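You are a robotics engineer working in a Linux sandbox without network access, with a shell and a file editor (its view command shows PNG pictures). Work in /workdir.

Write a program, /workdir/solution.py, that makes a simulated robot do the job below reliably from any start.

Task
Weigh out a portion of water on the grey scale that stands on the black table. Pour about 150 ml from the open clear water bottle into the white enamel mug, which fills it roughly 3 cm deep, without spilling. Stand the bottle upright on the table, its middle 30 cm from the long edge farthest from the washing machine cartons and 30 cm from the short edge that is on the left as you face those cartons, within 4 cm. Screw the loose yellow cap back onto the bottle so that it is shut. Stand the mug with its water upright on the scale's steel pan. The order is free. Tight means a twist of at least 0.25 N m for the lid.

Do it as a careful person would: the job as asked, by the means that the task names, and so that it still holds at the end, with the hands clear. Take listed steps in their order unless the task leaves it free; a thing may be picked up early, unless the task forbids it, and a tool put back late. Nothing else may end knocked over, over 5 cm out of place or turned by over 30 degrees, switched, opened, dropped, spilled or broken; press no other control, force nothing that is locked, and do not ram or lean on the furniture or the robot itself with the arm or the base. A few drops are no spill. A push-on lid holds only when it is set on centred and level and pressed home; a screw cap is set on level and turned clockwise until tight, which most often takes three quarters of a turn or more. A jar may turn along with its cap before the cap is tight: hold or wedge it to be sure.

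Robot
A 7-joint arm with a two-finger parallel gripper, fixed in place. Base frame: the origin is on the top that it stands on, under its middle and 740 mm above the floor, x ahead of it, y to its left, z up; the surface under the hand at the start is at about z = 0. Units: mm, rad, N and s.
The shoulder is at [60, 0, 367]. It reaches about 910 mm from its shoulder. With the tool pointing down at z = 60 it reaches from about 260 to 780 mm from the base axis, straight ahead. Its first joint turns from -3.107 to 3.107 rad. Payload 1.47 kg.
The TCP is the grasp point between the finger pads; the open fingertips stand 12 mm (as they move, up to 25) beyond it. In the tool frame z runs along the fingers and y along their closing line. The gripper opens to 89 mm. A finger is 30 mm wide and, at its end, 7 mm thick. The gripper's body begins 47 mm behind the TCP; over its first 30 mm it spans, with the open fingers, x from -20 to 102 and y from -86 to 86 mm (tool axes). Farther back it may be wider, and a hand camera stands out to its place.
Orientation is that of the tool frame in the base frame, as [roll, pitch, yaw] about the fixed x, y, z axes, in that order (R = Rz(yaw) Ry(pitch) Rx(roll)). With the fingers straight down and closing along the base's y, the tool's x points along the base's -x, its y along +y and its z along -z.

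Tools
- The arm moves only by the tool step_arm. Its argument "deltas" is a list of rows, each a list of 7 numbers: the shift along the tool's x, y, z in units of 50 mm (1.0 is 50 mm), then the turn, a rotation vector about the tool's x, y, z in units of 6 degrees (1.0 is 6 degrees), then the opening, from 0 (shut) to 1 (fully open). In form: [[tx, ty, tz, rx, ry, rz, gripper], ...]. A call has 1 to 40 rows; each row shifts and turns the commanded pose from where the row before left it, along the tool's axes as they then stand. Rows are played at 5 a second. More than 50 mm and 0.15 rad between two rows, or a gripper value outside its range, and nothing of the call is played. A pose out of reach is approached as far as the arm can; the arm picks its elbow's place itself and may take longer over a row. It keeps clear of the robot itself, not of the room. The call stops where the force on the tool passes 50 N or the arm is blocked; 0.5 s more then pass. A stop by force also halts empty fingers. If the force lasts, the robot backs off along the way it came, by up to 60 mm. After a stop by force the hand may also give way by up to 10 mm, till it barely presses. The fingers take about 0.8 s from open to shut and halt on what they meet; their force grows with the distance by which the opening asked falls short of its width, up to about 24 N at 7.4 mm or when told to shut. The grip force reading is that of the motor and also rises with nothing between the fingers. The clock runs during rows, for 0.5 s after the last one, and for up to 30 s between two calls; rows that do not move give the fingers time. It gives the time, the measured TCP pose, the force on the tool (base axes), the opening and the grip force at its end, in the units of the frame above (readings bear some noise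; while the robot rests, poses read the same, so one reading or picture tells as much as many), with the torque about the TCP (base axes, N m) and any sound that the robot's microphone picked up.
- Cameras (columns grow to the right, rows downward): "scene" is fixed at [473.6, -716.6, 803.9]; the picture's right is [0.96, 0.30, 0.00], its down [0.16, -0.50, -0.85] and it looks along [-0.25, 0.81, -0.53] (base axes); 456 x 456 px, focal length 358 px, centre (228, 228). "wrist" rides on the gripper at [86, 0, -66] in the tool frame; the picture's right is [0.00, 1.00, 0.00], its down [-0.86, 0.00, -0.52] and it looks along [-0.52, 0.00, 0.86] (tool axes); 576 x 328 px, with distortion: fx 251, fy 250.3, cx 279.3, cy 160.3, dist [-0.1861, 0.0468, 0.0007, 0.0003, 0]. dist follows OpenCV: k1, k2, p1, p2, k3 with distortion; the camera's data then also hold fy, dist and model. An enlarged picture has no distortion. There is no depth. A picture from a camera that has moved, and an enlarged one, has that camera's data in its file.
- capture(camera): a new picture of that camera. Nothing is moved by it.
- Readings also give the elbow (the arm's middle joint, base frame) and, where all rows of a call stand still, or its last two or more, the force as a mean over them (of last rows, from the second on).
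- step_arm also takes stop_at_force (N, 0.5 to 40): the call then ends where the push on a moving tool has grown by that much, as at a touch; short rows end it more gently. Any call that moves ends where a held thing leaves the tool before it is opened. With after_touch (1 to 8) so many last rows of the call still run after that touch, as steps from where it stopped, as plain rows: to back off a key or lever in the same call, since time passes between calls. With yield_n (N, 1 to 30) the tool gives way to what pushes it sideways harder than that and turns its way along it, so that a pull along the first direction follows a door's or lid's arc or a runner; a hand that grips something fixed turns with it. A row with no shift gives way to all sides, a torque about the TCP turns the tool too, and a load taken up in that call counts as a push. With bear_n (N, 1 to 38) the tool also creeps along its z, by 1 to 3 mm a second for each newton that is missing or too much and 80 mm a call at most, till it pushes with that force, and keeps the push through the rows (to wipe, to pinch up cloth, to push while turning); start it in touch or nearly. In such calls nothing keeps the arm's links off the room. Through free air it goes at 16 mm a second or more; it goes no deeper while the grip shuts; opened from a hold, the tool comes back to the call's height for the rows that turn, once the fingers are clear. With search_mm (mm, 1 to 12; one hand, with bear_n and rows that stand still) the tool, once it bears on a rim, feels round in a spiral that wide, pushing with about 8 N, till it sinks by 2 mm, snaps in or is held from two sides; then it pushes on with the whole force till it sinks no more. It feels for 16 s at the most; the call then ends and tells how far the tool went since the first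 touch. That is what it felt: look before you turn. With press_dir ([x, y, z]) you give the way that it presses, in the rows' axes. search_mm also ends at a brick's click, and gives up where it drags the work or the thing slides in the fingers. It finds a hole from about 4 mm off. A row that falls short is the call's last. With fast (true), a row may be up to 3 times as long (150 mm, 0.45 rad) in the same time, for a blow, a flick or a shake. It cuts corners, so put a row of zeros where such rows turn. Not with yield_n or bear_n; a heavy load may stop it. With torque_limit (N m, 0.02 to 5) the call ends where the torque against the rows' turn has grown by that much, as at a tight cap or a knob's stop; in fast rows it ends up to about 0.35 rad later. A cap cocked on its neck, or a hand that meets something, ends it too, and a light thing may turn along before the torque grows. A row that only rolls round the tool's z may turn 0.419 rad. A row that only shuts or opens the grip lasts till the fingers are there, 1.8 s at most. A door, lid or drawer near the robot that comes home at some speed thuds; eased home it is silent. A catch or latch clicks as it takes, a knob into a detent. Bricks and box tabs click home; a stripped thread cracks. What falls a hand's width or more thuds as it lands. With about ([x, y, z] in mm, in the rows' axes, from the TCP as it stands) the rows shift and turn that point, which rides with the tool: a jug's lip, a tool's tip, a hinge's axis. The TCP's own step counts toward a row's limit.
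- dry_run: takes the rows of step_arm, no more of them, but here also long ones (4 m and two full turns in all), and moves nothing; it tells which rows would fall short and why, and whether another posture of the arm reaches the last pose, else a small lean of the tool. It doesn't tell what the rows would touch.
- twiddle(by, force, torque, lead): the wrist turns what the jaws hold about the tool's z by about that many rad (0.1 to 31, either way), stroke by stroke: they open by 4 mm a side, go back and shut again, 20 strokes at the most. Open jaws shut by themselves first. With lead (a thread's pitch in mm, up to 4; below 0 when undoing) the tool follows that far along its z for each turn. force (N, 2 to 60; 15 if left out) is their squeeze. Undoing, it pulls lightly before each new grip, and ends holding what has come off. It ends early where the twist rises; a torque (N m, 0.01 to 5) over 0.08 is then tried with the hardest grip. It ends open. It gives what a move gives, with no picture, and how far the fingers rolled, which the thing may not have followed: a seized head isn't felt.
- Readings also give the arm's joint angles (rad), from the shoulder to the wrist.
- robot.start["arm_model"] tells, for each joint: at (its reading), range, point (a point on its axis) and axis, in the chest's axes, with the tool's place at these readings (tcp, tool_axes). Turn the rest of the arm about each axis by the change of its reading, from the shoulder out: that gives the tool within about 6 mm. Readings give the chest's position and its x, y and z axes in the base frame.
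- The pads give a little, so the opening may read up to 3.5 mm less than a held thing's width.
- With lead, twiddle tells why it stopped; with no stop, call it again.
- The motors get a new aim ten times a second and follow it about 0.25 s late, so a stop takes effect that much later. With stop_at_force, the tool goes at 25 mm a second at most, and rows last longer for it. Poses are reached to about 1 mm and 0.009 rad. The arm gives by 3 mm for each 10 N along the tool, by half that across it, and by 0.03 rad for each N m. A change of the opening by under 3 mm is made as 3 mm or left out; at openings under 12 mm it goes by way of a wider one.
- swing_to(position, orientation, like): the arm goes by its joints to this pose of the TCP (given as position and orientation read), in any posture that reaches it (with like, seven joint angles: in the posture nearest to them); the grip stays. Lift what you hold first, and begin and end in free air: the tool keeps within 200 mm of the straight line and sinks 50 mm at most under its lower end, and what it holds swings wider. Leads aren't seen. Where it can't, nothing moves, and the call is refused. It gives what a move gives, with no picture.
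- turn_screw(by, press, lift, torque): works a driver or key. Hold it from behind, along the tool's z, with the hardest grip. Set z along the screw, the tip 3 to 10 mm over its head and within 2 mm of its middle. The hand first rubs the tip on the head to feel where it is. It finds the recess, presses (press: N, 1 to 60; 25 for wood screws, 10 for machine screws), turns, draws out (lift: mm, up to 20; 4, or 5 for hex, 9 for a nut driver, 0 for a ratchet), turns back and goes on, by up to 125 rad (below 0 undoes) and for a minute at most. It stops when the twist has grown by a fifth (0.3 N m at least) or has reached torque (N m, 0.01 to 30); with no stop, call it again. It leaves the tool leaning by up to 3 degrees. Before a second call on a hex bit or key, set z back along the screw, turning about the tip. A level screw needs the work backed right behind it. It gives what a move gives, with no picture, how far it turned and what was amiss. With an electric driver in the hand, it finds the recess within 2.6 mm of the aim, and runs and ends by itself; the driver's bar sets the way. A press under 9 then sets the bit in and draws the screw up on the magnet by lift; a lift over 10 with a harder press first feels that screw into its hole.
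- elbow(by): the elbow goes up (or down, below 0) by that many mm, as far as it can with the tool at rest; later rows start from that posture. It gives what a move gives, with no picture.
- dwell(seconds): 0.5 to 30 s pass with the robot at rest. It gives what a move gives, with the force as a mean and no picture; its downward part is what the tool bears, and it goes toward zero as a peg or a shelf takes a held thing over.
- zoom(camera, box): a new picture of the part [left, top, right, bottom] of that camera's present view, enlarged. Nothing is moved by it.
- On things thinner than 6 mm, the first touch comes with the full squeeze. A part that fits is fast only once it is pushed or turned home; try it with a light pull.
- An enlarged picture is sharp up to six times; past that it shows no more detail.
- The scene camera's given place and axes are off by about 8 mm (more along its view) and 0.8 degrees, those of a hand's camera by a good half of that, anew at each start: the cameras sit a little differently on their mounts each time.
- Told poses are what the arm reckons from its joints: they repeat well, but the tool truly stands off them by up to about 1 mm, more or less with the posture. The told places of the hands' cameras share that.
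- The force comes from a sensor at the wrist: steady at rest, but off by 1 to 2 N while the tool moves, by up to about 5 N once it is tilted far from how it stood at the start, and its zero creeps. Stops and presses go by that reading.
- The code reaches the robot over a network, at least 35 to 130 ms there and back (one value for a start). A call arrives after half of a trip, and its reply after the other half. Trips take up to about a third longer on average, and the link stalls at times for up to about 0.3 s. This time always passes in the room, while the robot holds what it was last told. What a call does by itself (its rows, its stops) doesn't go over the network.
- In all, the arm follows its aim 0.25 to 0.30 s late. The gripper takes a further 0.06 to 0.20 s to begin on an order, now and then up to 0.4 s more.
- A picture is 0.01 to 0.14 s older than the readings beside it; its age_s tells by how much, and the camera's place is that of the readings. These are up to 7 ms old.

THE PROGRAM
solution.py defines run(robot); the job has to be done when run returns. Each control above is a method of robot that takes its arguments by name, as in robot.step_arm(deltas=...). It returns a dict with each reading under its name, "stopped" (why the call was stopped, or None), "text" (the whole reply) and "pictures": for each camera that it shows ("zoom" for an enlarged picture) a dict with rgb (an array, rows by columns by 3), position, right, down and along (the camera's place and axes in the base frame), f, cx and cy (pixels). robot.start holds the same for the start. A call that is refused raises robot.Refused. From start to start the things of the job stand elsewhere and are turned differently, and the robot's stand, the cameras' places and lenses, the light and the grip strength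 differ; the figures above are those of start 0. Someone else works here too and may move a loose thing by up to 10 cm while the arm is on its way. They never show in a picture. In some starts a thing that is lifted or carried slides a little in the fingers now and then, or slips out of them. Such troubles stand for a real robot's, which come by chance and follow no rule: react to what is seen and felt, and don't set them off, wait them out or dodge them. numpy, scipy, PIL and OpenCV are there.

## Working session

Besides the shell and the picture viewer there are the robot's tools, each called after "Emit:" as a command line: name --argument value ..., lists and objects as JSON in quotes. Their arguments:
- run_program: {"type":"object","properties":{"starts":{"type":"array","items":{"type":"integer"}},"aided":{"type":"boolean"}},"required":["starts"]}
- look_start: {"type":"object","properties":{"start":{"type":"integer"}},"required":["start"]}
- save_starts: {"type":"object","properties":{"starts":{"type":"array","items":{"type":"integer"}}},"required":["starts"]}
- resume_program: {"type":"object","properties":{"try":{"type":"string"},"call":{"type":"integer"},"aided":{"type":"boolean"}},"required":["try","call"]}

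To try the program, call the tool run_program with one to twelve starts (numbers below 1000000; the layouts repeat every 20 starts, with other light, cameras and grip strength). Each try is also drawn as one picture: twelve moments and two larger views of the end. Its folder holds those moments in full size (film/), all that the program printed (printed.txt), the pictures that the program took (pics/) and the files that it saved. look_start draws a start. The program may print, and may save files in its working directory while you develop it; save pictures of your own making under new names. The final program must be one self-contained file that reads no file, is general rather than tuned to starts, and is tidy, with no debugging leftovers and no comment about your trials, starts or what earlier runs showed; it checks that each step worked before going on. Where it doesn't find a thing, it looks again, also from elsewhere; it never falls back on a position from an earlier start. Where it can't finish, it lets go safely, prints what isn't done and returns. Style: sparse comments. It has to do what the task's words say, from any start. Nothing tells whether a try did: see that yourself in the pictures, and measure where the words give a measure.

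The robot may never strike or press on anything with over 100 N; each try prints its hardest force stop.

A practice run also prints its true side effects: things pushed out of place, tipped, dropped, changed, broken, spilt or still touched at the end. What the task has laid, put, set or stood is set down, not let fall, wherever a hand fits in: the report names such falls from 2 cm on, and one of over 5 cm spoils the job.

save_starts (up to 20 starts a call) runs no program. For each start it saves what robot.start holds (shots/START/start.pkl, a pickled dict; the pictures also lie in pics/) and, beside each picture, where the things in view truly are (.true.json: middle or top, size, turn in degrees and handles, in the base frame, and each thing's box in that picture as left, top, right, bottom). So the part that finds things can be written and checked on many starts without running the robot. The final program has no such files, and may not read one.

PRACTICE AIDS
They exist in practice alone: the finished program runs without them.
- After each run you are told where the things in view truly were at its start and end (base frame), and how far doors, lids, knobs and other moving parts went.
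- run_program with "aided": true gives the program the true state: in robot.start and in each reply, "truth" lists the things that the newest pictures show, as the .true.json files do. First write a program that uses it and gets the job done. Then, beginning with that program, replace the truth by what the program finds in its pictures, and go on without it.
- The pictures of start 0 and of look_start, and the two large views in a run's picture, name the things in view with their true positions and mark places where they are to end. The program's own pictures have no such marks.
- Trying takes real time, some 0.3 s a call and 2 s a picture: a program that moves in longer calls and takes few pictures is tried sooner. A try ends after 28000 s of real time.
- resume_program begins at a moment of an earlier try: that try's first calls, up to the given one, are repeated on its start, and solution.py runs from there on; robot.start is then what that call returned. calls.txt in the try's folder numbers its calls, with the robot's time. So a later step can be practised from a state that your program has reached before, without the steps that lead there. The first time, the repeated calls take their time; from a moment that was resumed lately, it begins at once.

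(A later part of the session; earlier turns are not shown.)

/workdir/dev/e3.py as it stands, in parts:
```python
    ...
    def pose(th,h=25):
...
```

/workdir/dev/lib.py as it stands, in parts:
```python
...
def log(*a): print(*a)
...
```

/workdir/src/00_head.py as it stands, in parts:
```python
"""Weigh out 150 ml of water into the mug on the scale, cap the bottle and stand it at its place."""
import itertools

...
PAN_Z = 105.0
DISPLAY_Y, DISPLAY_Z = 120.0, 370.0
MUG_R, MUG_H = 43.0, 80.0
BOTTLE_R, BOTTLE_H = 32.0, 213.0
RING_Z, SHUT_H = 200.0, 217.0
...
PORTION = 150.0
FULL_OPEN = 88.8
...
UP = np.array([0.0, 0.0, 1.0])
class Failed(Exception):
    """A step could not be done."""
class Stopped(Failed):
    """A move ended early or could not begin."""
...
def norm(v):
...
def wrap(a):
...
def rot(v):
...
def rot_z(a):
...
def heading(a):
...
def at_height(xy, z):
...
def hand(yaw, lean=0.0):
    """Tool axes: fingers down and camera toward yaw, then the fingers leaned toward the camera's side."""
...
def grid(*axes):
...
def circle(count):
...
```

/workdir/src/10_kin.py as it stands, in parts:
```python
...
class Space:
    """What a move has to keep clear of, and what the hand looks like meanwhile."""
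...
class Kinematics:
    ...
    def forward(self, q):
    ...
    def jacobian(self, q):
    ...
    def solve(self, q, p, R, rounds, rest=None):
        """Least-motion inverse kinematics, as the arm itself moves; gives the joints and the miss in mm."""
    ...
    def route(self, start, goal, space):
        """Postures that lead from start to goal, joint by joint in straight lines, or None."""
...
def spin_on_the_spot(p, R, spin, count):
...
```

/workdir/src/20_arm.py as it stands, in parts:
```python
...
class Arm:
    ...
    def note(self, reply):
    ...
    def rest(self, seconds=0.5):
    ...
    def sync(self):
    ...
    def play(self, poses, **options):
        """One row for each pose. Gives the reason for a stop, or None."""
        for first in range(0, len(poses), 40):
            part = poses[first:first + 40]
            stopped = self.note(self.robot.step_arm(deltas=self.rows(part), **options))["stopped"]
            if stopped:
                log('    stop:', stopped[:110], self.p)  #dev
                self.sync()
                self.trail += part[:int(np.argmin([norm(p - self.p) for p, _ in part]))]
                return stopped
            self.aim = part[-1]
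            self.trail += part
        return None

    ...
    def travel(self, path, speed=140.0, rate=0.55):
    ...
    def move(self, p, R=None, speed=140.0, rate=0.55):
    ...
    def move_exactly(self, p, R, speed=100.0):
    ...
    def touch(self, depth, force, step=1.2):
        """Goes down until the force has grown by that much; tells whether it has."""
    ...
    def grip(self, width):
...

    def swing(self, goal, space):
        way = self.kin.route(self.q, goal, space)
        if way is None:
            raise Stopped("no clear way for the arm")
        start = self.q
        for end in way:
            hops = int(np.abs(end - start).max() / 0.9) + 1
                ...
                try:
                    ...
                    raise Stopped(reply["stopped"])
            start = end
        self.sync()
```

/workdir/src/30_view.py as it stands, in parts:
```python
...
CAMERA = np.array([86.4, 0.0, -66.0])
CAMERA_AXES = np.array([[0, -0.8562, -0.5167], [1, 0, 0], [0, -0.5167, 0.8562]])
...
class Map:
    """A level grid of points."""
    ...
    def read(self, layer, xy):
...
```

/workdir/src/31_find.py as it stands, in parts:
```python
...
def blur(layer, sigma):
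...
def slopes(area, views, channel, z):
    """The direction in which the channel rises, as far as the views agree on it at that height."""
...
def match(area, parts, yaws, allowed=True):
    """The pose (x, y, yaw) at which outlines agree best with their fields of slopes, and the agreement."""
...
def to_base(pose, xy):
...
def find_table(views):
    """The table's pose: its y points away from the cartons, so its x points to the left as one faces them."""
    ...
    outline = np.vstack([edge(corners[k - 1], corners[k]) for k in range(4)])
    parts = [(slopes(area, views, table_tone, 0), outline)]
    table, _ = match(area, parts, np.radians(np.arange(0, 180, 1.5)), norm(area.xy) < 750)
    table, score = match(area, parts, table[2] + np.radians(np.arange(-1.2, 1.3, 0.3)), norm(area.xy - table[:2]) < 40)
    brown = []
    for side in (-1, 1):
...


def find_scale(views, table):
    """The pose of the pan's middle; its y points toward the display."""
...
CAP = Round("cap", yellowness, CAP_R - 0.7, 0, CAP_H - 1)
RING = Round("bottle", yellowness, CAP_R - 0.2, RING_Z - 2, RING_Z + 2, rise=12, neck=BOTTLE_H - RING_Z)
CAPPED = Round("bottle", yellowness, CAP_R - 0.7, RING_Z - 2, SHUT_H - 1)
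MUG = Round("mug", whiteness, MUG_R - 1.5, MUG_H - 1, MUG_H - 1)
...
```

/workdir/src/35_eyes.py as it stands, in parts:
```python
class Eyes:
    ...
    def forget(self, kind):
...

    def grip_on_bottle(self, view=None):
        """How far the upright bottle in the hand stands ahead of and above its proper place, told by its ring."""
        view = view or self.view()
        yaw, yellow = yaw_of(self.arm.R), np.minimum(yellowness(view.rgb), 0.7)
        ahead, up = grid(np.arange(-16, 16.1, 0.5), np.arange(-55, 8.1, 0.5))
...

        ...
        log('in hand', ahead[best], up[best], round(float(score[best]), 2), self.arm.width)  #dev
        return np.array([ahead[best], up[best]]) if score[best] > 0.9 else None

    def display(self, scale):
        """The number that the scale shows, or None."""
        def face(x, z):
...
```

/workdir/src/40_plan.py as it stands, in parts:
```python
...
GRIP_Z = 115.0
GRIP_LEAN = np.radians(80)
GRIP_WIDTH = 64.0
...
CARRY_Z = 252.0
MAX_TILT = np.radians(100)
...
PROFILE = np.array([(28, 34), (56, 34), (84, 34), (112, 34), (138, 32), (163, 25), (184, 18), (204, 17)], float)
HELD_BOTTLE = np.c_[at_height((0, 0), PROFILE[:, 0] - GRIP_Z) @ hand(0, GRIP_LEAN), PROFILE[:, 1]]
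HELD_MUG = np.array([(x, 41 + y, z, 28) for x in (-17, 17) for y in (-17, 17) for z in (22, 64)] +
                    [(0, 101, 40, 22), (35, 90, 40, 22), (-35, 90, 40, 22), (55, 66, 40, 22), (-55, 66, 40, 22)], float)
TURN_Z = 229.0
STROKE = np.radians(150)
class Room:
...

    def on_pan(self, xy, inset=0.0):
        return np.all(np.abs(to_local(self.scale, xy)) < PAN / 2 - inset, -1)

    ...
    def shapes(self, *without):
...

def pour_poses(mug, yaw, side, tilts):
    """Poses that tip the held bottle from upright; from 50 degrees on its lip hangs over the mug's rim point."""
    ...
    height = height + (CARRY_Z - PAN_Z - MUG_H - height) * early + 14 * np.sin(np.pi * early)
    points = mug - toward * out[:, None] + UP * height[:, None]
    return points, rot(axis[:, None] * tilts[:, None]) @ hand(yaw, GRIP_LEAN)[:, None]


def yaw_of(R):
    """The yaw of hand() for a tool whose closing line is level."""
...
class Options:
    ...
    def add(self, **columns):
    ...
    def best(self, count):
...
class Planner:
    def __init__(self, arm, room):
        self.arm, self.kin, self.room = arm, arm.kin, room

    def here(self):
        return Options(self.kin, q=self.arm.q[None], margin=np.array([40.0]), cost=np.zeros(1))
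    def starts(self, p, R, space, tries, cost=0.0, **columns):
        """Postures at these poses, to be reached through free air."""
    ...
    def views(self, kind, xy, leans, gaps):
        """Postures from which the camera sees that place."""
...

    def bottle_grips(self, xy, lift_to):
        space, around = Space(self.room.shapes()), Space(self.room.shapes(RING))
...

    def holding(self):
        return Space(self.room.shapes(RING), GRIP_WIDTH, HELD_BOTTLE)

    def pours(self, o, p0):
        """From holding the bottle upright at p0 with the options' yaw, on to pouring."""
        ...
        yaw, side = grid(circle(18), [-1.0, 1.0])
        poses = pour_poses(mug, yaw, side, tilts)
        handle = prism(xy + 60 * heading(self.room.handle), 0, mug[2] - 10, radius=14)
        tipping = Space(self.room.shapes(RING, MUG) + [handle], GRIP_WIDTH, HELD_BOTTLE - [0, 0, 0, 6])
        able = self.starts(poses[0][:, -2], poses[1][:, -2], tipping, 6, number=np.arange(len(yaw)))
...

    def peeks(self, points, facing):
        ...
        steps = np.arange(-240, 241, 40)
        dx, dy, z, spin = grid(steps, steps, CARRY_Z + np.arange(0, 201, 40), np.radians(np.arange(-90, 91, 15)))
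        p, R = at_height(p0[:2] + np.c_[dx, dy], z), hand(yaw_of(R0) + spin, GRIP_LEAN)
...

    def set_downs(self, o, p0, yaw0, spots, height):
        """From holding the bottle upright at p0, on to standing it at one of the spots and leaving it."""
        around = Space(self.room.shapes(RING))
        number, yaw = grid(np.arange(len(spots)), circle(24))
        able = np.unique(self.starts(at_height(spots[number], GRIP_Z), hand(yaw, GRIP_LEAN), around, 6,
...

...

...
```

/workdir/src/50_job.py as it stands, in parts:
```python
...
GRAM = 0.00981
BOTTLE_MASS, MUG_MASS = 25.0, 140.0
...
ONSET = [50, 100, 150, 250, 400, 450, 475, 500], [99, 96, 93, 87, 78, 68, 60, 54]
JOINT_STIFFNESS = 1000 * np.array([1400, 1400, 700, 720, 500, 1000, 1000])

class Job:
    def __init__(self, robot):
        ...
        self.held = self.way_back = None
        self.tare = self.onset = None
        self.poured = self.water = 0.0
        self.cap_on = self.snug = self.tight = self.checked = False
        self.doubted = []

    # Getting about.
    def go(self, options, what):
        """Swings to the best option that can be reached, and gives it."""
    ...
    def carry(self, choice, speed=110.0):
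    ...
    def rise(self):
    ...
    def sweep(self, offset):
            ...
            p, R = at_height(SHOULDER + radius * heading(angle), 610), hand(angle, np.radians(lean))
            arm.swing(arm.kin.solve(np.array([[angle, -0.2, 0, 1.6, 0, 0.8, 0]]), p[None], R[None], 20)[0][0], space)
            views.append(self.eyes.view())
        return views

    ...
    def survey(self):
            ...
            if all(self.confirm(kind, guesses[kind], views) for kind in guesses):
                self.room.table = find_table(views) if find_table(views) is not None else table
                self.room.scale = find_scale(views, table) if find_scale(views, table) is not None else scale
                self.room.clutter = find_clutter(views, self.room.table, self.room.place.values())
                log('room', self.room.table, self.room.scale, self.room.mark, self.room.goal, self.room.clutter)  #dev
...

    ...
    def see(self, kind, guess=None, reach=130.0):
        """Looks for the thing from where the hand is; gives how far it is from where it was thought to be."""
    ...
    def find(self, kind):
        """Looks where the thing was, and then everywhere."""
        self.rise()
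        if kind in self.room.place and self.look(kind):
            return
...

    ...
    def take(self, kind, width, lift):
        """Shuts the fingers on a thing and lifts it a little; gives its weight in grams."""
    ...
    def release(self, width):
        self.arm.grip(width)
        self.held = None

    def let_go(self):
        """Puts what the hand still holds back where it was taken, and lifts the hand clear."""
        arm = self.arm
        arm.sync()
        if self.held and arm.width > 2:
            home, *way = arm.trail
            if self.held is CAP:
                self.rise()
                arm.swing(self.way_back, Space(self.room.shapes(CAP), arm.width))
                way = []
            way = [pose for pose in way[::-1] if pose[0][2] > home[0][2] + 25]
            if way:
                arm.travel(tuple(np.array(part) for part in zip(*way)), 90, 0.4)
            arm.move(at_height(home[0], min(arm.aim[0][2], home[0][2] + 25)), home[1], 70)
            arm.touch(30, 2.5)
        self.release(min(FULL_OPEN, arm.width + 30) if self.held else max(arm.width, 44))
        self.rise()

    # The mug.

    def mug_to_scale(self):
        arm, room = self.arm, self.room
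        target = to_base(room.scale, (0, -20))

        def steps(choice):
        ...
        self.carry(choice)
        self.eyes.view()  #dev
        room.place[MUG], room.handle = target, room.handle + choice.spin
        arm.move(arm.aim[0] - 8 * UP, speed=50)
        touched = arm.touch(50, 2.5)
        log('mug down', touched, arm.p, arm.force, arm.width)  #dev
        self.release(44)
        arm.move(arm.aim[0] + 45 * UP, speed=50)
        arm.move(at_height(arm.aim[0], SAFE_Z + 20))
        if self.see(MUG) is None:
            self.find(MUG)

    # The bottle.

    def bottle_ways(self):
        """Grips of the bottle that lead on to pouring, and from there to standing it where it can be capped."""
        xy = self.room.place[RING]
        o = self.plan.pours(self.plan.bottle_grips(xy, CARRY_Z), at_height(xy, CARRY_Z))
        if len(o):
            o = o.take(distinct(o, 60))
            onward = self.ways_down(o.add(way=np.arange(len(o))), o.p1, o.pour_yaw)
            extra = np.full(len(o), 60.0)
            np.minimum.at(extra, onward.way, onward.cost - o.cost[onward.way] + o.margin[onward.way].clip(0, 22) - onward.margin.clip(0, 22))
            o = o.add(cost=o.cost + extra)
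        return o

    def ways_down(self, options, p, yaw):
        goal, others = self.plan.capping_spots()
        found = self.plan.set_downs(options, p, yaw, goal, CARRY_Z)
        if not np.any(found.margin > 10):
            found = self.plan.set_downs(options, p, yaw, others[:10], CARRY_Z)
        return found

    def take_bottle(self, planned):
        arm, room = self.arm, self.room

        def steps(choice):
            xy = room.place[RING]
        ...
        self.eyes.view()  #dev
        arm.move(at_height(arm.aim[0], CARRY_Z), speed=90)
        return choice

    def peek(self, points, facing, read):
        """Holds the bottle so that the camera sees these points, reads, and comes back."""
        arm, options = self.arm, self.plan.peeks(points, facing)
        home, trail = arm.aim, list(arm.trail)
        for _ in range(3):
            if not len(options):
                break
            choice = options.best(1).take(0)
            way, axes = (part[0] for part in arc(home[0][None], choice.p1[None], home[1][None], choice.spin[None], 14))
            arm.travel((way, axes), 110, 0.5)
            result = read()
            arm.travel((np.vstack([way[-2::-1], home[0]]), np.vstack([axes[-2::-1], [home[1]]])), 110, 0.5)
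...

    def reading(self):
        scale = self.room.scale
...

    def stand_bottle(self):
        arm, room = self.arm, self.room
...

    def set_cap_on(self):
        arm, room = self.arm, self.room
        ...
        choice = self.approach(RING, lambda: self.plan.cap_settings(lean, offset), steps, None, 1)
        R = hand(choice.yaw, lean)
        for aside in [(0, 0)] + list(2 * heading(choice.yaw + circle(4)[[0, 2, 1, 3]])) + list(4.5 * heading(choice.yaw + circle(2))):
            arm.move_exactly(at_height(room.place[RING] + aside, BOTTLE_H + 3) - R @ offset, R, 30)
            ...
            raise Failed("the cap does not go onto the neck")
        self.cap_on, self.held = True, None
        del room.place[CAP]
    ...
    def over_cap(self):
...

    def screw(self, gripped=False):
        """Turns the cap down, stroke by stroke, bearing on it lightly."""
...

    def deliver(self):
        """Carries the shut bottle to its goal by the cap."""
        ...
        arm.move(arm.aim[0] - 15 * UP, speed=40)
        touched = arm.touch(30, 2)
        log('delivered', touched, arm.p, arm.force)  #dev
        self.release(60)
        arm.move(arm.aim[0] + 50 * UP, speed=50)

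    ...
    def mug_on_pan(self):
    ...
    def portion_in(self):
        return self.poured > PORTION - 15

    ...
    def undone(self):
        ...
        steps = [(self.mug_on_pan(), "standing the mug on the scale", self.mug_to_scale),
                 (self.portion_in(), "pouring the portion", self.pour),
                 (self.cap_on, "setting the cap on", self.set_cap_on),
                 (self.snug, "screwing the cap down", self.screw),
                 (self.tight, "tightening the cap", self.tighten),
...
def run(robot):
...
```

```bash
cd /workdir; grep -n "swing_to" runs/026_start1/calls.txt | tail -42 | cut -c1-230 | head -30; tail -5 runs/026_start1/calls.txt | cut -c1-200
```

```text
949:949 1102.1 s swing_to
950:950 1103.7 s swing_to
951:951 1105.2 s swing_to
952:952 1106.8 s swing_to
957:957 1109.7 s swing_to
958:958 1111.2 s swing_to
959:959 1112.7 s swing_to
965:965 1118.5 s swing_to
966:966 1120.2 s swing_to
969:969 1122.7 s swing_to
972:972 1125.3 s swing_to
975:975 1127.9 s swing_to
978:978 1130.4 s swing_to
981:981 1133.0 s swing_to
984:984 1135.5 s swing_to
987:987 1138.1 s swing_to
990:990 1140.5 s swing_to
991:991 1141.9 s swing_to
994:994 1144.4 s swing_to
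997:997 1147.0 s swing_to
1000:1000 1149.5 s swing_to
1001:1001 1150.5 s swing_to
1004:1004 1152.7 s swing_to
1005:1005 1154.0 s swing_to
1008:1008 1162.0 s swing_to
1009:1009 1163.5 s swing_to
1010:1010 1165.8 s swing_to
1011:1011 1168.1 s swing_to
1012:1012 1170.8 s swing_to
1017:1017 1173.9 s swing_to
1049 1201.7 s swing_to
1050 1203.5 s swing_to
1051 1204.6 s dwell
1052 1205.7 s dwell
1053 1206.4 s step_arm
```

```bash
cd /workdir; grep -hE "bottle down|^gripped bottle" runs/026_start*/log.txt | cut -c1-160; cat dev/t14.py
```

```text
gripped bottle 59.6 [-0.29  0.    0.21] [-0.22  0.18  0.04]
bottle down True [497.4 391.5 144. ] [-0.28  0.44  1.89] [-0.31 -0.07  0.04]
gripped bottle 58.8 [-0.11  0.37  0.36] [-0.02  0.1  -0.1 ]
bottle down True [ 355.2 -105.2  115.5] [-0.01 -0.36 -0.28] [ 0.01  0.07 -0.03]
gripped bottle 31.2 [-0.14 -0.08  0.09] [-0.05 -0.06 -0.01]
gripped bottle 60.4 [ 0.15 -0.24  0.12] [ 0.   -0.14 -0.02]
bottle down True [549.7 344.3 121.4] [ 0.91  0.24 -2.64] [-0.12 -0.07  0.2 ]
gripped bottle 60.7 [ 0.25 -0.15  0.13] [ 0.1   0.01 -0.07]
bottle down True [499.3 398.8 115.5] [-1.26 -1.   -0.15] [ 0.03  0.02 -0.17]
gripped bottle 60.5 [0.61 0.25 0.14] [0.01 0.06 0.02]
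bottle down True [   6.7 -207.   115.3] [-0.86  1.32 -0.28] [ 0.01 -0.03 -0.17]
gripped bottle 60.1 [-0.41 -0.03  0.23] [0.13 0.11 0.21]
bottle down True [548.2 343.2 130.2] [ 0.68  0.38 -0.28] [0.01 0.08 0.14]
exec(open('/workdir/dev/lib.py').read())
log=lambda *a: None
ims=[]
for d,n in (('026_start1',163),('026_start1',241),('026_start1',303),('025',220)):
    v=pic(d,n,60); a=posed(v); e=Eyes(a); g=e.grip_on_bottle(v); im=v.rgb.copy()
    print(a.p,np.degrees(np.arccos(-a.R[2,2])))
    for gg,col in ((g,(255,0,0)),((0,g[1]),(0,255,255))):
      c=a.p+at_height(gg[0]*heading(yaw_of(a.R)),85+gg[1])
      for r,z in ((16,-2.5),(13.5,13),(31,-65)):
        for u in v.project(c+at_height(r*heading(circle(40)),z)):
            if np.isfinite(u).all(): cv2.circle(im,tuple(np.round(u).astype(int).tolist()),1,col,-1)
    ims.append(im[:,130:440])
save('/tmp/m.png',tile(ims,4))
```

```bash
cd /workdir; cp -r src /tmp/src_026 && python - <<'EOF'
import re
def sub(f,a,b,count=1):
    s=open(f).read(); assert a in s,(f,a); open(f,'w').write(s.replace(a,b,count))
def between(f,a,b,new):
    s=open(f).read(); i=s.index(a); j=s.index(b,i); open(f,'w').write(s[:i]+new+s[j:])

# arm
between('src/20_arm.py','    def swing(self, goal, space):','        self.sync()\n\n' if False else '            start = end','''    def hop(self, q, splits=2):
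        p, R = self.kin.forward(q[None])[:2]
        try:
            stopped = self.note(self.robot.swing_to(
                position=p[0].tolist(), orientation=Rotation.from_matrix(R[0]).as_euler("xyz").tolist(),
                like=q.tolist()))["stopped"]
        except self.robot.Refused as refusal:
            log('swing refused', splits, self.q, q, self.p, p[0])  #dev
            if splits:
                self.hop((self.q + q) / 2, splits - 1)
                return self.hop(q, splits - 1)
            stopped = str(refusal)
        if stopped:
            self.sync()
            raise Stopped(stopped)

    def swing(self, goal, space):
        way = self.kin.route(self.q, goal, space)
        if way is None:
            raise Stopped("no clear way for the arm")
        start = self.q
        for end in way:
            for q in np.linspace(start, end, int(np.abs(end - start).max() / 0.9) + 2)[1:]:
                self.hop(q)
''')

# table
sub('src/31_find.py','''    parts = [(slopes(area, views, table_tone, 0), outline)]
    table, _ = match(area, parts, np.radians(np.arange(0, 180, 1.5)), norm(area.xy) < 750)
    table, score = match(area, parts, table[2] + np.radians(np.arange(-1.2, 1.3, 0.3)), norm(area.xy - table[:2]) < 40)
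''','''    table, _ = match(area, [(slopes(area, views, table_tone, 0), outline)], np.radians(np.arange(0, 180, 1.5)), norm(area.xy) < 750)
    area = Map(table, 760, 3)
    table, score = match(area, [(slopes(area, views, table_tone, 0), outline)], table[2] + np.radians(np.arange(-1.6, 1.7, 0.2)),
                         norm(area.xy - table[:2]) < 30)
''')

# eyes
between('src/35_eyes.py','    def grip_on_bottle','        yaw, yellow','''    def bottle_slide(self):
        """How far the upright bottle has slid down in the fingers, as its ring shows; None if that isn't seen."""
        view = self.view()
''')
sub('src/35_eyes.py','return np.array([ahead[best], up[best]]) if score[best] > 0.9 else None','return -up[best] if score[best] > 0.9 else None')

# plan
f='src/40_plan.py'
sub(f,'''HELD_BOTTLE = np.c_[at_height((0, 0), PROFILE[:, 0] - GRIP_Z) @ hand(0, GRIP_LEAN), PROFILE[:, 1]]
''','''BOTTLE_AXIS = hand(0, GRIP_LEAN)[2]
''')
sub(f,'def pour_poses(mug, yaw, side, tilts):','def pour_poses(mug, yaw, side, tilts, slide):')
sub(f,'''    points = mug - toward * out[:, None] + UP * height[:, None]
    return points, rot(axis[:, None] * tilts[:, None]) @ hand(yaw, GRIP_LEAN)[:, None]
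''','''    axes = rot(axis[:, None] * tilts[:, None]) @ hand(yaw, GRIP_LEAN)[:, None]
    return mug - toward * out[:, None] + UP * height[:, None] + slide * axes @ BOTTLE_AXIS, axes
''')
sub(f,'''        self.arm, self.kin, self.room = arm, arm.kin, room
''','''        self.arm, self.kin, self.room = arm, arm.kin, room
        self.slide = 0.0
''')
sub(f,'''    def holding(self):
        return Space(self.room.shapes(RING), GRIP_WIDTH, HELD_BOTTLE)
''','''    def held_bottle(self):
        return np.c_[(PROFILE[:, :1] - GRIP_Z - self.slide) * BOTTLE_AXIS, PROFILE[:, 1]]

    def holding(self):
        return Space(self.room.shapes(RING), GRIP_WIDTH, self.held_bottle())
''')
sub(f,'poses = pour_poses(mug, yaw, side, tilts)','poses = pour_poses(mug, yaw, side, tilts, self.slide)')
sub(f,'GRIP_WIDTH, HELD_BOTTLE - [0, 0, 0, 6])','GRIP_WIDTH, self.held_bottle() - [0, 0, 0, 6])')
sub(f,'grid(steps, steps, CARRY_Z + np.arange(0, 201, 40), np.radians(np.arange(-90, 91, 15)))','grid(steps, steps, p0[2] + np.arange(0, 201, 40), np.radians(np.arange(-90, 91, 15)))')
sub(f,'''    def bottle_grips(self''','''    def fronts(self, point, outward):
        """Postures from which the camera faces that point of an upright face."""
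        aside, above, far, way = grid(np.radians([0, 22, -22, 44, -44]), np.radians([15, 30, 45]), [200, 290, 380], [1, -1])
        R = hand(outward + aside + np.pi * (way > 0), way * (np.pi / 2 - above) + np.arccos(CAMERA_AXES[2, 2]))
        p = point - far[:, None] * (R @ CAMERA_AXES[:, 2]) - R @ CAMERA
        return self.starts(p, R, Space(self.room.shapes()), 6, 6 * np.abs(aside) + 6 * above + far / 60, spot=p)

    def bottle_grips(self''')

# job
f='src/50_job.py'
sub(f,'''JOINT_STIFFNESS''','''# The grams that leave it for each further degree, by the tilt.
YIELD = [60, 70, 78, 82], [3, 5, 12, 22]
JOINT_STIFFNESS''')
sub(f,'''        self.tare = self.onset = None
        self.poured = self.water = 0.0
        self.cap_on = self.snug = self.tight = self.checked = False
        self.doubted = []
''','''        self.tare = None
        self.poured = self.water = 0.0
        self.weighed = self.cap_on = self.threaded = self.tight = self.doubted = False
''')
sub(f,'''            arm.swing(arm.kin.solve(np.array([[angle, -0.2, 0, 1.6, 0, 0.8, 0]]), p[None], R[None], 20)[0][0], space)
            views.append(self.eyes.view())
''','''            with contextlib.suppress(Stopped):
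                arm.swing(arm.kin.solve(np.array([[angle, -0.2, 0, 1.6, 0, 0.8, 0]]), p[None], R[None], 20)[0][0], space)
            views.append(self.eyes.view())
''')
sub('src/00_head.py','import itertools','import contextlib')
sub(f,'''                self.room.table = find_table(views) if find_table(views) is not None else table
                self.room.scale = find_scale(views, table) if find_scale(views, table) is not None else scale
''','''                better = find_table(views), find_scale(views, table)
                if all(pose is not None for pose in better):
                    self.room.table, self.room.scale = better
''')
sub(f,'''        self.held = None

    def let_go''','''        self.held, self.plan.slide = None, 0.0

    def let_go''')
between(f,'    def let_go(self):','    # The mug.','''    def let_go(self):
        """Puts what the hand still holds back where it was taken, and lifts the hand clear."""
        arm = self.arm
        arm.sync()
        if self.held and arm.width > 2:
            home, *way = arm.trail
            if self.held is CAP:
                self.rise()
                arm.swing(self.way_back, Space(self.room.shapes(CAP), arm.width))
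                way = []
            above = home[0][2] + 25 + self.plan.slide
            way = [pose for pose in way[::-1] if pose[0][2] > above]
            if way:
                arm.travel(tuple(np.array(part) for part in zip(*way)), 90, 0.4)
            arm.move(at_height(home[0], min(arm.aim[0][2], above)), home[1], 70)
            arm.touch(30 + self.plan.slide, 2.5)
        if self.held:
            self.release(min(FULL_OPEN, max(arm.width + 30, 44)))
        elif arm.width < 44:
            arm.grip(44)
        self.rise()

''')
sub(f,'''        self.eyes.view()  #dev
        room.place[MUG], room.handle''','''        room.place[MUG], room.handle''')
sub(f,'''        if self.see(MUG) is None:
            self.find(MUG)

''','''        if self.see(MUG) is None:
            self.find(MUG)

    # The scale.

    def take_reading(self):
        """Reads the display, if the camera sees it; the first reading is that of the empty mug."""
        shown = self.eyes.display(self.room.scale)
        log('poured', round(self.poured), 'shown', shown, 'tare', self.tare)  #dev
        if shown is None or abs(shown - (self.tare or MUG_MASS) - self.poured) > 100:
            return None
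        self.tare = self.tare or shown
        self.poured, self.weighed = shown - self.tare, True
        return shown

    def weigh(self):
        options = self.plan.fronts(self.room.display(0), self.room.scale[2] - np.pi / 2)
        self.arm.grip(FULL_OPEN)
        for _ in range(4):
            if self.weighed or not len(options):
                break
            choice = self.go(options, "read the scale")
            self.take_reading()
            options = options.take(norm(options.spot - choice.spot) > 90)
        # If the display can't be read, the weight that the wrist has felt has to do.
        self.tare, self.weighed = self.tare or MUG_MASS, True

''')
sub('src/40_plan.py','''    def on_pan(self, xy''','''    def display(self, x):
        return at_height(to_base(self.scale, np.stack(np.broadcast_arrays(x, DISPLAY_Y), -1)), DISPLAY_Z)

    def on_pan(self, xy''')
sub(f,'''        found = self.plan.set_downs(options, p, yaw, goal, CARRY_Z)
        if not np.any(found.margin > 10):
            found = self.plan.set_downs(options, p, yaw, others[:10], CARRY_Z)
''','''        found = self.plan.set_downs(options, p, yaw, goal)
        if not np.any(found.margin > 10):
            found = self.plan.set_downs(options, p, yaw, others[:10])
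''')
sub('src/40_plan.py','def set_downs(self, o, p0, yaw0, spots, height):','def set_downs(self, o, p0, yaw0, spots):')
sub('src/40_plan.py','''        around = Space(self.room.shapes(RING))
        number, yaw''','''        around, height = Space(self.room.shapes(RING)), CARRY_Z + self.slide
        number, yaw''')
sub(f,'''        self.eyes.view()  #dev
        arm.move(at_height(arm.aim[0], CARRY_Z), speed=90)
        return choice
''','''        arm.move(at_height(arm.aim[0], CARRY_Z), speed=90)
        self.check_grip()
        return choice

    def check_grip(self):
        """Raises the hand by as much as the bottle has slid down in it."""
        if self.arm.width < 45:
            raise Failed("the bottle has slipped out of the fingers")
        slide = self.eyes.bottle_slide()
        if slide is not None and slide > self.plan.slide + 3.5:
            log('slid', slide)  #dev
            self.arm.move(self.arm.aim[0] + (slide - self.plan.slide) * UP, speed=50)
            self.plan.slide = slide
''')
between(f,'    def reading(self):','    def stand_bottle','''    def run_off(self, most):
        """Waits until no more water runs, or that much has gone; gives the grams.
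        The force is steady only at rest, by when about a third of the water has run."""
        readings = [self.arm.rest(0.5)[2] / GRAM]
        while len(readings) < 12 and 1.5 * (readings[-1] - readings[0]) < most + 4:
            if len(readings) > 2 and readings[-1] - readings[-3] < 3:
                break
            readings.append(self.arm.rest(0.9)[2] / GRAM)
        log('    run', np.round(np.array(readings) - readings[0]), round(readings[0]))  #dev
        return 1.5 * (readings[-1] - readings[0])

    def tip(self, choice, aim, brim):
        """Tips the bottle over the mug, step by step, until about that many grams are in the mug.
        brim is the tilt at which the water stands at the lip, if known; gives the new one."""
        arm, trail = self.arm, list(self.arm.trail)
        mug = at_height(self.room.place[MUG], PAN_Z + MUG_H)
        tilt = brim - 1.5 if brim else max(50, np.interp(self.water + 55, *ONSET))

        def sweep(first, last, rate):
            tilts = np.radians(np.linspace(first, last, 2 + int(abs(last - first) / 5)))
            arm.travel(pour_poses(mug, choice.pour_yaw[None], choice.side[None], tilts, self.plan.slide), rate=rate)
        try:
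            sweep(0, tilt - 10, 0.4)
            self.eyes.view()  #dev
            self.weighed = False
            sweep(tilt - 10, tilt, 0.15)
            while True:
                per_degree = np.interp(tilt, *YIELD)
                expected = per_degree * max(0, tilt - brim) if brim else 0
                felt = self.run_off(aim - self.poured)
                if abs(felt - expected) > 9:
                    self.poured += max(felt, 0)
                    brim = tilt if felt > 9 else None
                elif expected:
                    self.poured += (felt + expected) / 2
                    brim = tilt
                log('  pour', round(arm.clock), round(tilt, 2), 'felt', round(felt), 'expected', round(expected), 'sum', round(self.poured))  #dev
                if self.poured > aim - 6:
                    return brim
                step = max(0, (brim or 0) - tilt) + np.clip(0.9 * (aim - self.poured), 7, 28) / per_degree
                if tilt + step > np.degrees(MAX_TILT):
                    raise Failed("no more water comes out of the bottle")
                sweep(tilt, tilt + step, 0.15)
                tilt += step
        finally:
            sweep(np.degrees(np.arccos(np.clip(arm.aim[1][2] @ BOTTLE_AXIS, -1, 1))), 0, 0.4)
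            arm.trail = trail

    def pour(self):
        arm, room = self.arm, self.room
        choice, brim = self.take_bottle(self.bottle_ways), None
        self.carry(choice)
        for _ in range(6):
            self.check_grip()
            rim = at_height(room.place[MUG] + MUG_R * heading(circle(6)), PAN_Z + MUG_H)
            moved = self.peek(rim, UP, lambda: self.see(MUG))
            log('mug moved', moved)  #dev
            if moved is None or not self.mug_on_pan():
                raise Failed("the mug is no longer in its place on the pan")
            self.check_grip()
            if self.plan.slide > 24:
                break
            if moved > 8:
                options = self.plan.pours(self.plan.here().add(yaw=yaw_of(arm.aim[1])[None]), arm.aim[0])
                if not len(options):
                    raise Failed("the mug is out of the bottle's reach")
                choice = options.best(1).take(0)
                self.carry(choice)
                continue
            brim = self.tip(choice, PORTION if self.poured > PORTION - 80 else PORTION - 40, brim)
            self.check_grip()
            self.peek(room.display([-50, 0, 50]), at_height(heading(room.scale[2] - np.pi / 2), 0), self.take_reading)
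            if self.portion_in() or not self.weighed:
                break
        self.stand_bottle()

''')
sub(f,'''        arm, room = self.arm, self.room
        options = self.ways_down(self.plan.here()''','''        arm, room = self.arm, self.room
        self.check_grip()
        options = self.ways_down(self.plan.here()''')
sub(f,'''        self.eyes.view()  #dev
        arm.move(at_height(arm.aim[0], GRIP_Z + 22), speed=90)
        touched = arm.touch(45, 3)
        log('bottle down', touched, arm.p, arm.force, arm.torque)  #dev
        self.release(FULL_OPEN)
''','''        self.check_grip()
        arm.move(at_height(arm.aim[0], GRIP_Z + self.plan.slide + 28), speed=90)
        self.set_down(50, FULL_OPEN)
''')
sub(f,'''        touched = arm.touch(50, 2.5)
        log('mug down', touched, arm.p, arm.force, arm.width)  #dev
        self.release(44)
''','''        self.set_down(50, 44)
''')
sub(f,'''        touched = arm.touch(30, 2)
        log('delivered', touched, arm.p, arm.force)  #dev
        self.release(60)
''','''        self.set_down(30, 60)
''')
sub(f,'''    def let_go(self):''','''    def set_down(self, depth, width):
        touched = self.arm.touch(depth, 2.5)
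        log('down', self.held.name, touched, self.arm.p, self.arm.force, self.arm.width, self.plan.slide)  #dev
        if not touched or self.arm.width < 2:
            raise Failed(f"the {self.held.name} did not come to stand")
        self.release(width)

    def let_go(self):''')
sub(f,'''        self.eyes.view()  #dev
        self.rise()
        return choice.lean, offset''','''        self.rise()
        return choice.lean, offset''')
between(f,'        R = hand(choice.yaw, lean)\n        for aside','        self.cap_on, self.held','''        self.seat_cap(hand(choice.yaw, lean), offset)
''')
sub(f,'''    def set_cap_on(self):''','''    def seat_cap(self, R, offset):
        """Taps the cap lightly on the neck, each time where the neck is most likely to be, until it sinks over it."""
        arm, spots = self.arm, Map(self.room.place[RING], 6, 0.2).xy
        odds = (1 + norm(spots - self.room.place[RING]) ** 2 / 6) ** -3
        rim = None
        for _ in range(60):
            spot = spots.reshape(-1, 2)[blur(odds, 2).argmax()]
            arm.move_exactly(at_height(spot, rim + 2 if rim else BOTTLE_H + 9) - R @ offset, R, 30)
            if not arm.touch(12 if rim else 20, 3) or arm.width < 26:
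                raise Failed("the cap did not come down on the bottle")
            cap = arm.p + arm.R @ offset
            log('tap', ((cap - at_height(self.room.place[RING], BOTTLE_H)) @ hand(yaw_of(R)) * [1, 1, -1]).round(1))  #dev
            if cap[2] < max(rim or 0, BOTTLE_H) - 3.5:
                return
            rim = max(rim or 0, cap[2])
            odds *= 1 - 0.9 / (1 + (norm(spots - cap[:2]) / 0.65) ** 8)
            arm.move(arm.aim[0] + 2.5 * UP, speed=30)
        raise Failed("the cap does not go onto the neck")

    def set_cap_on(self):''')
between(f,'    def screw(self','    def deliver','''    def turn_back(self, start):
        arm = self.arm
        arm.sync()
        turned = wrap(yaw_of(start) - yaw_of(arm.R) - STROKE / 2) + STROKE / 2
        arm.travel(spin_on_the_spot(arm.p[None], rot_z(-turned)[None] @ start, turned, 8), rate=0.7)
        arm.move(at_height(self.room.place[RING], 252))
        self.eyes.forget(CAPPED)

    def screw(self, gripped=False):
        """Starts the cap on its thread with one stroke, bearing on it lightly."""
        arm = self.arm
        if not gripped:
            self.over_cap()
            arm.move_exactly(at_height(self.room.place[RING], TURN_Z), arm.aim[1], 40)
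            arm.grip(0)
        if abs(arm.width - 31) > 4:
            raise Failed("the cap is not between the fingers")
        p, R = arm.aim
        arm.play([(p, rot_z(-a) @ R) for a in np.linspace(0, STROKE, 14)[1:]], bear_n=5, torque_limit=0.15)
        log('stroke', arm.p, arm.torque, arm.force, arm.width)  #dev
        self.threaded = True
        self.release(50)
        self.turn_back(hand(yaw_of(R)))
        self.tighten(over=True)

    def tighten(self, over=False):
        if not over:
            self.over_cap()
        start = hand(yaw_of(self.arm.aim[1]))
        for _ in range(6):
            if self.see(RING, reach=20) is None:
                raise Failed("the bottle is no longer under the hand")
            self.arm.move_exactly(at_height(self.room.place[RING], SHUT_H + 35), start)
            self.tight = self.pin_and_twist()
            if self.tight:
                return self.rise()
            self.arm.grip(50)
            self.turn_back(start)
        raise Failed("the cap is not tight")

    def pin_and_twist(self):
        """Pins the bottle to the table with the fingertips on its cap, so that it can't turn along, and twists.
        Tells whether the cap has become tight."""
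        arm = self.arm
        arm.grip(14)
        if not arm.touch(14, 2):
            raise Failed("the cap is not on the bottle")
        log('cap top', arm.p)  #dev
        arm.move(arm.aim[0] + UP)
        arm.rest(2)
        zero = np.r_[arm.force, 1000 * arm.torque]
        J = arm.kin.jacobian(arm.q[None])[2][0]
        give = J / JOINT_STIFFNESS @ J.T + np.diag([0.15, 0.15, 0.31, 3e-5, 3e-5, 0])

        def load():
            return np.r_[arm.force, 1000 * arm.torque] - zero

        def press(push, twist=0.0):
            """Brings the push to that force and every other load to nothing."""
            error = (load() - [0, 0, push, 0, 0, 0]) * [0.7, 0.7, 1, 0.7, 0.7, 0]
            shift = np.r_[(give @ error)[:5] + np.r_[0, 0, 0, 4.3e-5 * error[3:5]], -twist]
            p, R = arm.aim
            arm.play([(p + t * shift[:3], rot(t * shift[3:]) @ R) for t in ((0.5, 1) if twist else (0.5, 1, 1, 1))])
            log('  press', round(push), arm.p, np.degrees(arm.R[:2, 2]), arm.width, load().round(1))  #dev
        twists, turned = [0.0] * 3, 0.0
        for _ in range(60):
            if np.median(twists[-3:]) > 0.33 or turned > STROKE - 0.1 or arm.width > 20 or norm(arm.R[:2, 2]) > 0.05:
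                break
            if load()[2] < 37:
                press(min(42, load()[2] + np.clip(load()[2], 3, 8)))
            else:
                step = 0.14 if twists[-1] < 0.1 else 0.07
                press(42, step)
                turned += step
                twists.append(load()[5] / 1000)
        down = arm.p[2] < SHUT_H + 25
        for push in (28, 14):
            if load()[2] > push:
                press(push)
        arm.play([(arm.aim[0] + 12 * t * UP, arm.aim[1]) for t in (0.15, 0.3, 0.5, 1)])
        arm.sync()
        arm.move(at_height(arm.p, SHUT_H + 35), speed=40)
        log('twists', (np.array(twists[3:]) * 100).round().astype(int), down)  #dev
        return down and sorted(twists)[-2] > 0.295

''')
sub(f,'''                 (self.portion_in(), "pouring the portion", self.pour),
''','''                 (self.weighed, "reading the scale", self.weigh),
                 (self.portion_in(), "pouring the portion", self.pour),
''')
sub(f,'(self.snug, "screwing the cap down", self.screw)','(self.threaded, "screwing the cap on", self.screw)')
sub(f,'return self.poured > PORTION - 15','return self.poured > PORTION - 12')
EOF
sed -n '/def hop/,$p' src/20_arm.py | tail -14; grep -n "itertools\|HELD_BOTTLE\|snug\|onset" src/*.py; ./build.sh dev; cat dev/t9.py
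```

```text
            raise Stopped(stopped)

    def swing(self, goal, space):
        way = self.kin.route(self.q, goal, space)
        if way is None:
            raise Stopped("no clear way for the arm")
        start = self.q
        for end in way:
            for q in np.linspace(start, end, int(np.abs(end - start).max() / 0.9) + 2)[1:]:
                self.hop(q)
            start = end
        self.sync()


1932 solution.py
exec(open('/workdir/dev/lib.py').read())
D=np.degrees
def show(o,*k):
    if not len(o): return 'NONE'
    b=o.best(1); return f'{len(o)}/{b.margin[0]:.0f}'+''.join(f' {x}={D(getattr(b,x)[0]) if x!="detour" else b.detour[0]:.0f}' for x in k)
for i in map(int,sys.argv[1:]):
    r=true_room(i); A=FakeArm(i); P=Planner(A,r); t=time.time(); tgt=to_base(r.scale,(0,-20)); out=[i]
    out+=['views',[len(P.views(k,r.place[k],[0,20,40,-20],[0])) for k in (CAP,MUG,RING)]]
    o=P.mug_moves(tgt); out+=['mug',show(o,'spin','detour')]
    r.place[MUG]=tgt; r.handle+=o.best(1).spin[0]; xy=r.place[RING]
    o=P.pours(P.bottle_grips(xy,CARRY_Z),at_height(xy,CARRY_Z)); out+=['pour',show(o,'detour')]
    b=o.best(1); A.q=b.q[0]; A.aim=b.p1[0],hand(b.pour_yaw[0],GRIP_LEAN)
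    txt=at_height(to_base(r.scale,[(-45,118),(45,118)]),370); fc=at_height(heading(r.scale[2]-np.pi/2),0)
    rim=at_height(tgt+45*heading(circle(6)),185)
    for pts,f in ((txt,fc),(rim,UP)):
        k=P.peeks(pts,f); out+=['peek',show(k,'spin'),int(norm(k.best(1).p1[0]-A.aim[0])) if len(k) else '']
    g,st=P.capping_spots(); out+=['spots',len(g),len(st)]
    for spots in (g,st):
        if len(spots):
            d=P.set_downs(P.here(),b.p1,b.pour_yaw,spots,CARRY_Z)
            if len(d) and d.margin.max()>6: break
    out+=['down',show(d,'detour')]; r.place[RING]=d.best(1).spot[0]; out+=[int(norm(r.place[RING]-r.goal))]
    c=P.cap_moves(); out+=['cap',show(c,'lean')]; lean=c.best(1).lean[0]; del r.place[CAP]
    out+=['set',show(P.cap_settings(lean,np.array([0,0,19.])))]
    if norm(r.place[RING]-r.goal)>1: out+=['deliver',show(P.deliveries(20),'lean','detour')]
    print(*out,round(time.time()-t))
```

Emit:
run_program --starts '[1,5]'

```text
start 1: the program ran to its end; ended at 568 s after 442 calls; force stops 0; side effects: none; picture: runs/029_start1/film.png
truly, at the start (base frame, mm): water bottle middle [659.0, 149.0, 107.0], turned -25.0 degrees; enamel mug middle [299.0, 123.0, 40.0], turned 64.0 degrees; shop scale pan top [200.0, 445.0, 105.0], turned 0.0 degrees; lid middle [440.0, 120.0, 7.0], turned 180.0 degrees
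truly, at the end (base frame, mm): water bottle middle [505.0, 401.0, 107.0], turned -24.0 degrees; enamel mug middle [198.0, 437.0, 145.0], turned 124.0 degrees; shop scale pan top [200.0, 445.0, 105.0], turned 0.0 degrees; shop scale middle [200.0, 425.0, 210.0], turned 0.0 degrees; shop scale tare button middle [260.0, 281.0, 64.0], slid to -0.0 (shut 0.0, open 2.0); lid middle [505.0, 401.0, 210.0], turned -94.0 degrees
truly, parts that move: shop scale tare button slides from 0 (shut) to 2 (open) mm: -0 at the start, -0 to -0 on the way, -0 at the end

start 5: the program ran to its end; ended at 691 s after 567 calls; force stops 0; side effects: none; picture: runs/029_start5/film.png
truly, at the start (base frame, mm): water bottle middle [383.0, 57.0, 107.0], turned -128.0 degrees; enamel mug middle [497.0, -164.0, 40.0], turned -162.0 degrees; shop scale pan top [230.0, -406.0, 105.0], turned 135.0 degrees; lid middle [240.0, -56.0, 7.0], turned -45.0 degrees; shop scale tare button middle [303.0, -248.0, 64.0], slid to -0.0 (shut 0.0, open 2.0)
truly, at the end (base frame, mm): water bottle middle [5.0, -206.0, 107.0], turned 172.0 degrees; enamel mug middle [246.0, -405.0, 145.0], turned -72.0 degrees; shop scale pan top [230.0, -406.0, 105.0], turned 135.0 degrees; shop scale middle [244.0, -392.0, 210.0], turned 135.0 degrees; shop scale tare button middle [303.0, -248.0, 64.0], slid to -0.0 (shut 0.0, open 2.0); lid middle [5.0, -206.0, 210.0], turned -52.0 degrees
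truly, parts that move: shop scale tare button slides from 0 (shut) to 2 (open) mm: -0 at the start, -0 to -0 on the way, -0 at the end; eighth clear tape length turns from 0 (shut) to 140 (open) degrees: 0 at the start, 0 to 0 on the way, 0 at the end; clear tape end turns from 0 (shut) to 140 (open) degrees: 0 at the start, 0 to 0 on the way, 0 at the end; seventh clear tape length turns from 0 (shut) to 140 (open) degrees: 0 at the start, 0 to 0 on the way, 0 at the end
```

```bash
cd /workdir; cat > dev/sm.sh <<'EOF'
#!/bin/bash
# sm.sh run [extra regex]: compact summary
for d in $(ls -d /workdir/runs/$1* | sort -t t -k3 -n); do echo "== $(basename $d)"; grep -E "^(TROUBLE|END|approach|peek failed|swing|Traceback|slid|twists|${2:-XXXX})" $d/log.txt | sed -e 's/array//g' -e 's/  */ /g' | cut -c1-${W:-150} | head -${N:-24}
echo "poured: $(grep '^poured' $d/log.txt | awk '{printf "%s/%s ", $2, $4}') taps $(grep -c '^tap' $d/log.txt) $(grep '^tap' $d/log.txt | tail -1)"; done
EOF
dev/sm.sh 029 "  pour|    run|down|stroke|cap top|held" | head -70; N=60 dev/sm.sh 029 "stroke|cap top|down|in hand" | grep -v poured
```

```text
== 029_start1
held mug 8.0 163 [-0.02 0. -0.01]
down mug True [243. 431. 182.2] [ 0.18 -0.03 -0.08] 8.0 0.0
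held bottle 59.6 446 [-0.37 -0.1 -0.03]
 run [0. 4. 1.] -343
 pour 222 59.64 felt 2 expected 0 sum 0
 run [ 0. -4. -5.] -286
 pour 229 68.98 felt -8 expected 0 sum 0
 run [ 0. -1. 3. 1.] -335
 pour 236 74.82 felt 2 expected 0 sum 0
 run [0. 0. 4. 8. 8. 8.] -319
 pour 245 77.86 felt 12 expected 0 sum 12
 run [ 0. 9. 18. 21. 28. 29. 33. 31.] -311
 pour 258 80.21 felt 46 expected 41 sum 56
 run [ 0. 4. 9. 17. 16. 15.] -255
 pour 267 81.81 felt 23 expected 34 sum 79
 run [ 0. 5. 10. 16. 22. 20. 24.] -260
 pour 278 83.11 felt 37 expected 29 sum 111
slid 8.5
 run [0. 1. 1.] -224
 pour 304 81.61 felt 2 expected 0 sum 100
 run [ 0. 6. 11. 18. 19. 22. 23. 25. 27. 28.] -207
 pour 320 84.44 felt 41 expected 29 sum 141
 run [ 0. -2. -3.] -195
 pour 324 84.8 felt -5 expected 8 sum 141
poured: 0/140 111/240 157/305  taps 2 tap [-0.4 -0.3 -8.5]
== 029_start5
held mug 8.5 147 [ 0.02 -0.09 0. ]
down mug True [ 229.5 -355.7 193.3] [ 0.04 -0.03 -1.04] 8.5 0.0
held bottle 60.1 439 [ 0.14 0.01 -0.12]
 run [ 0. -1. -2.] -351
 pour 223 61.81 felt -3 expected 0 sum 0
 run [ 0. -3. -2.] -317
 pour 229 70.14 felt -3 expected 0 sum 0
 run [ 0. -1. 1.] -353
 pour 235 75.61 felt 2 expected 0 sum 0
 run [ 0. 4. 8. 10. 11. 9.] -403
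 pour 244 78.43 felt 14 expected 0 sum 14
 run [ 0. 5. 10. 16. 24. 28. 27.] -355
 pour 255 80.57 felt 40 expected 39 sum 53
 run [ 0. 4. 7. 13. 16. 18. 18.] -296
 pour 266 82.09 felt 28 expected 33 sum 84
 run [0. 4. 8. 9. 9.] -300
 pour 274 83.16 felt 14 expected 24 sum 98
 run [ 0. 5. 9. 13.] -296
 pour 280 83.67 felt 20 expected 11 sum 113
peek failed 0
down bottle True [ 2.8 -209.5 115.9] [-0.41 1.08 -2.87] 60.1 0.0
held bottle 60.1 332 [ 0.05 -0.05 -0.15]
slid 5.5
 run [ 0. -1. 0.] -339
poured: 0/140 113/255 155/285  taps 18 tap [-0.1  1.2 -6.4]
== 029_start1
down mug True [243. 431. 182.2] [ 0.18 -0.03 -0.08] 8.0 0.0
in hand 10.0 -3.5 2.21 59.6
in hand 4.0 -1.5 2.69 59.2
in hand 5.0 -2.0 2.66 59.2
in hand 0.0 -8.5 2.74 58.8
slid 8.5
in hand -0.5 -7.5 2.75 58.8
in hand 0.5 -8.5 2.74 58.8
in hand 1.5 -9.5 2.73 58.8
in hand -1.5 -13.5 3.02 58.8
slid 13.5
in hand -1.5 -12.5 2.89 58.8
down bottle True [503.6 399. 125.5] [-0.12 -0.3 2.36] 58.8 13.5
stroke [502.8 401.5 229.6] [0.01 0.03 0.01] [0.5 0.1 3.4] 30.8
TROUBLE the bottle is no longer under the hand 450 [502.2 401.7 251. ] 50.4
cap top [506.4 401.3 243.9]
twists [-1 -3 3 3 5 4 3 4 3 4 3 3] True
cap top [506.2 402.5 242.9]
twists [ 3 5 14 24 33 34 36] True
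END 568 [] ['the bottle is no longer under the hand']
== 029_start5
down mug True [ 229.5 -355.7 193.3] [ 0.04 -0.03 -1.04] 8.5 0.0
in hand -15.0 5.5 1.23 60.1
in hand -0.5 -1.5 2.54 60.1
in hand 1.0 -2.0 2.44 60.1
in hand 0.5 -2.0 2.42 60.1
peek failed 0
in hand -1.0 -1.0 2.41 60.1
in hand 2.0 -2.0 1.55 60.1
down bottle True [ 2.8 -209.5 115.9] [-0.41 1.08 -2.87] 60.1 0.0
in hand 2.0 -1.5 1.5 60.1
in hand 4.0 -5.5 1.99 60.1
slid 5.5
in hand 5.0 -5.5 2.03 60.1
in hand 5.0 -5.5 2.02 60.1
peek failed 0
in hand 5.0 -5.5 2.02 60.1
in hand 2.5 -1.5 1.57 60.1
down bottle True [ 4.2 -210.2 115.6] [-0.26 1.41 -0.28] 60.1 5.5
stroke [ 4.6 -209.7 227.5] [-0.02 0. 0.02] [-0.4 0.8 5.1] 31.2
cap top [ 5.3 -207.6 243.3]
twists [ 3 4 3 3 3 3 4 3 1 3 4 3 2 3 2 21 24 28 38 35] True
END 691 [] []
```

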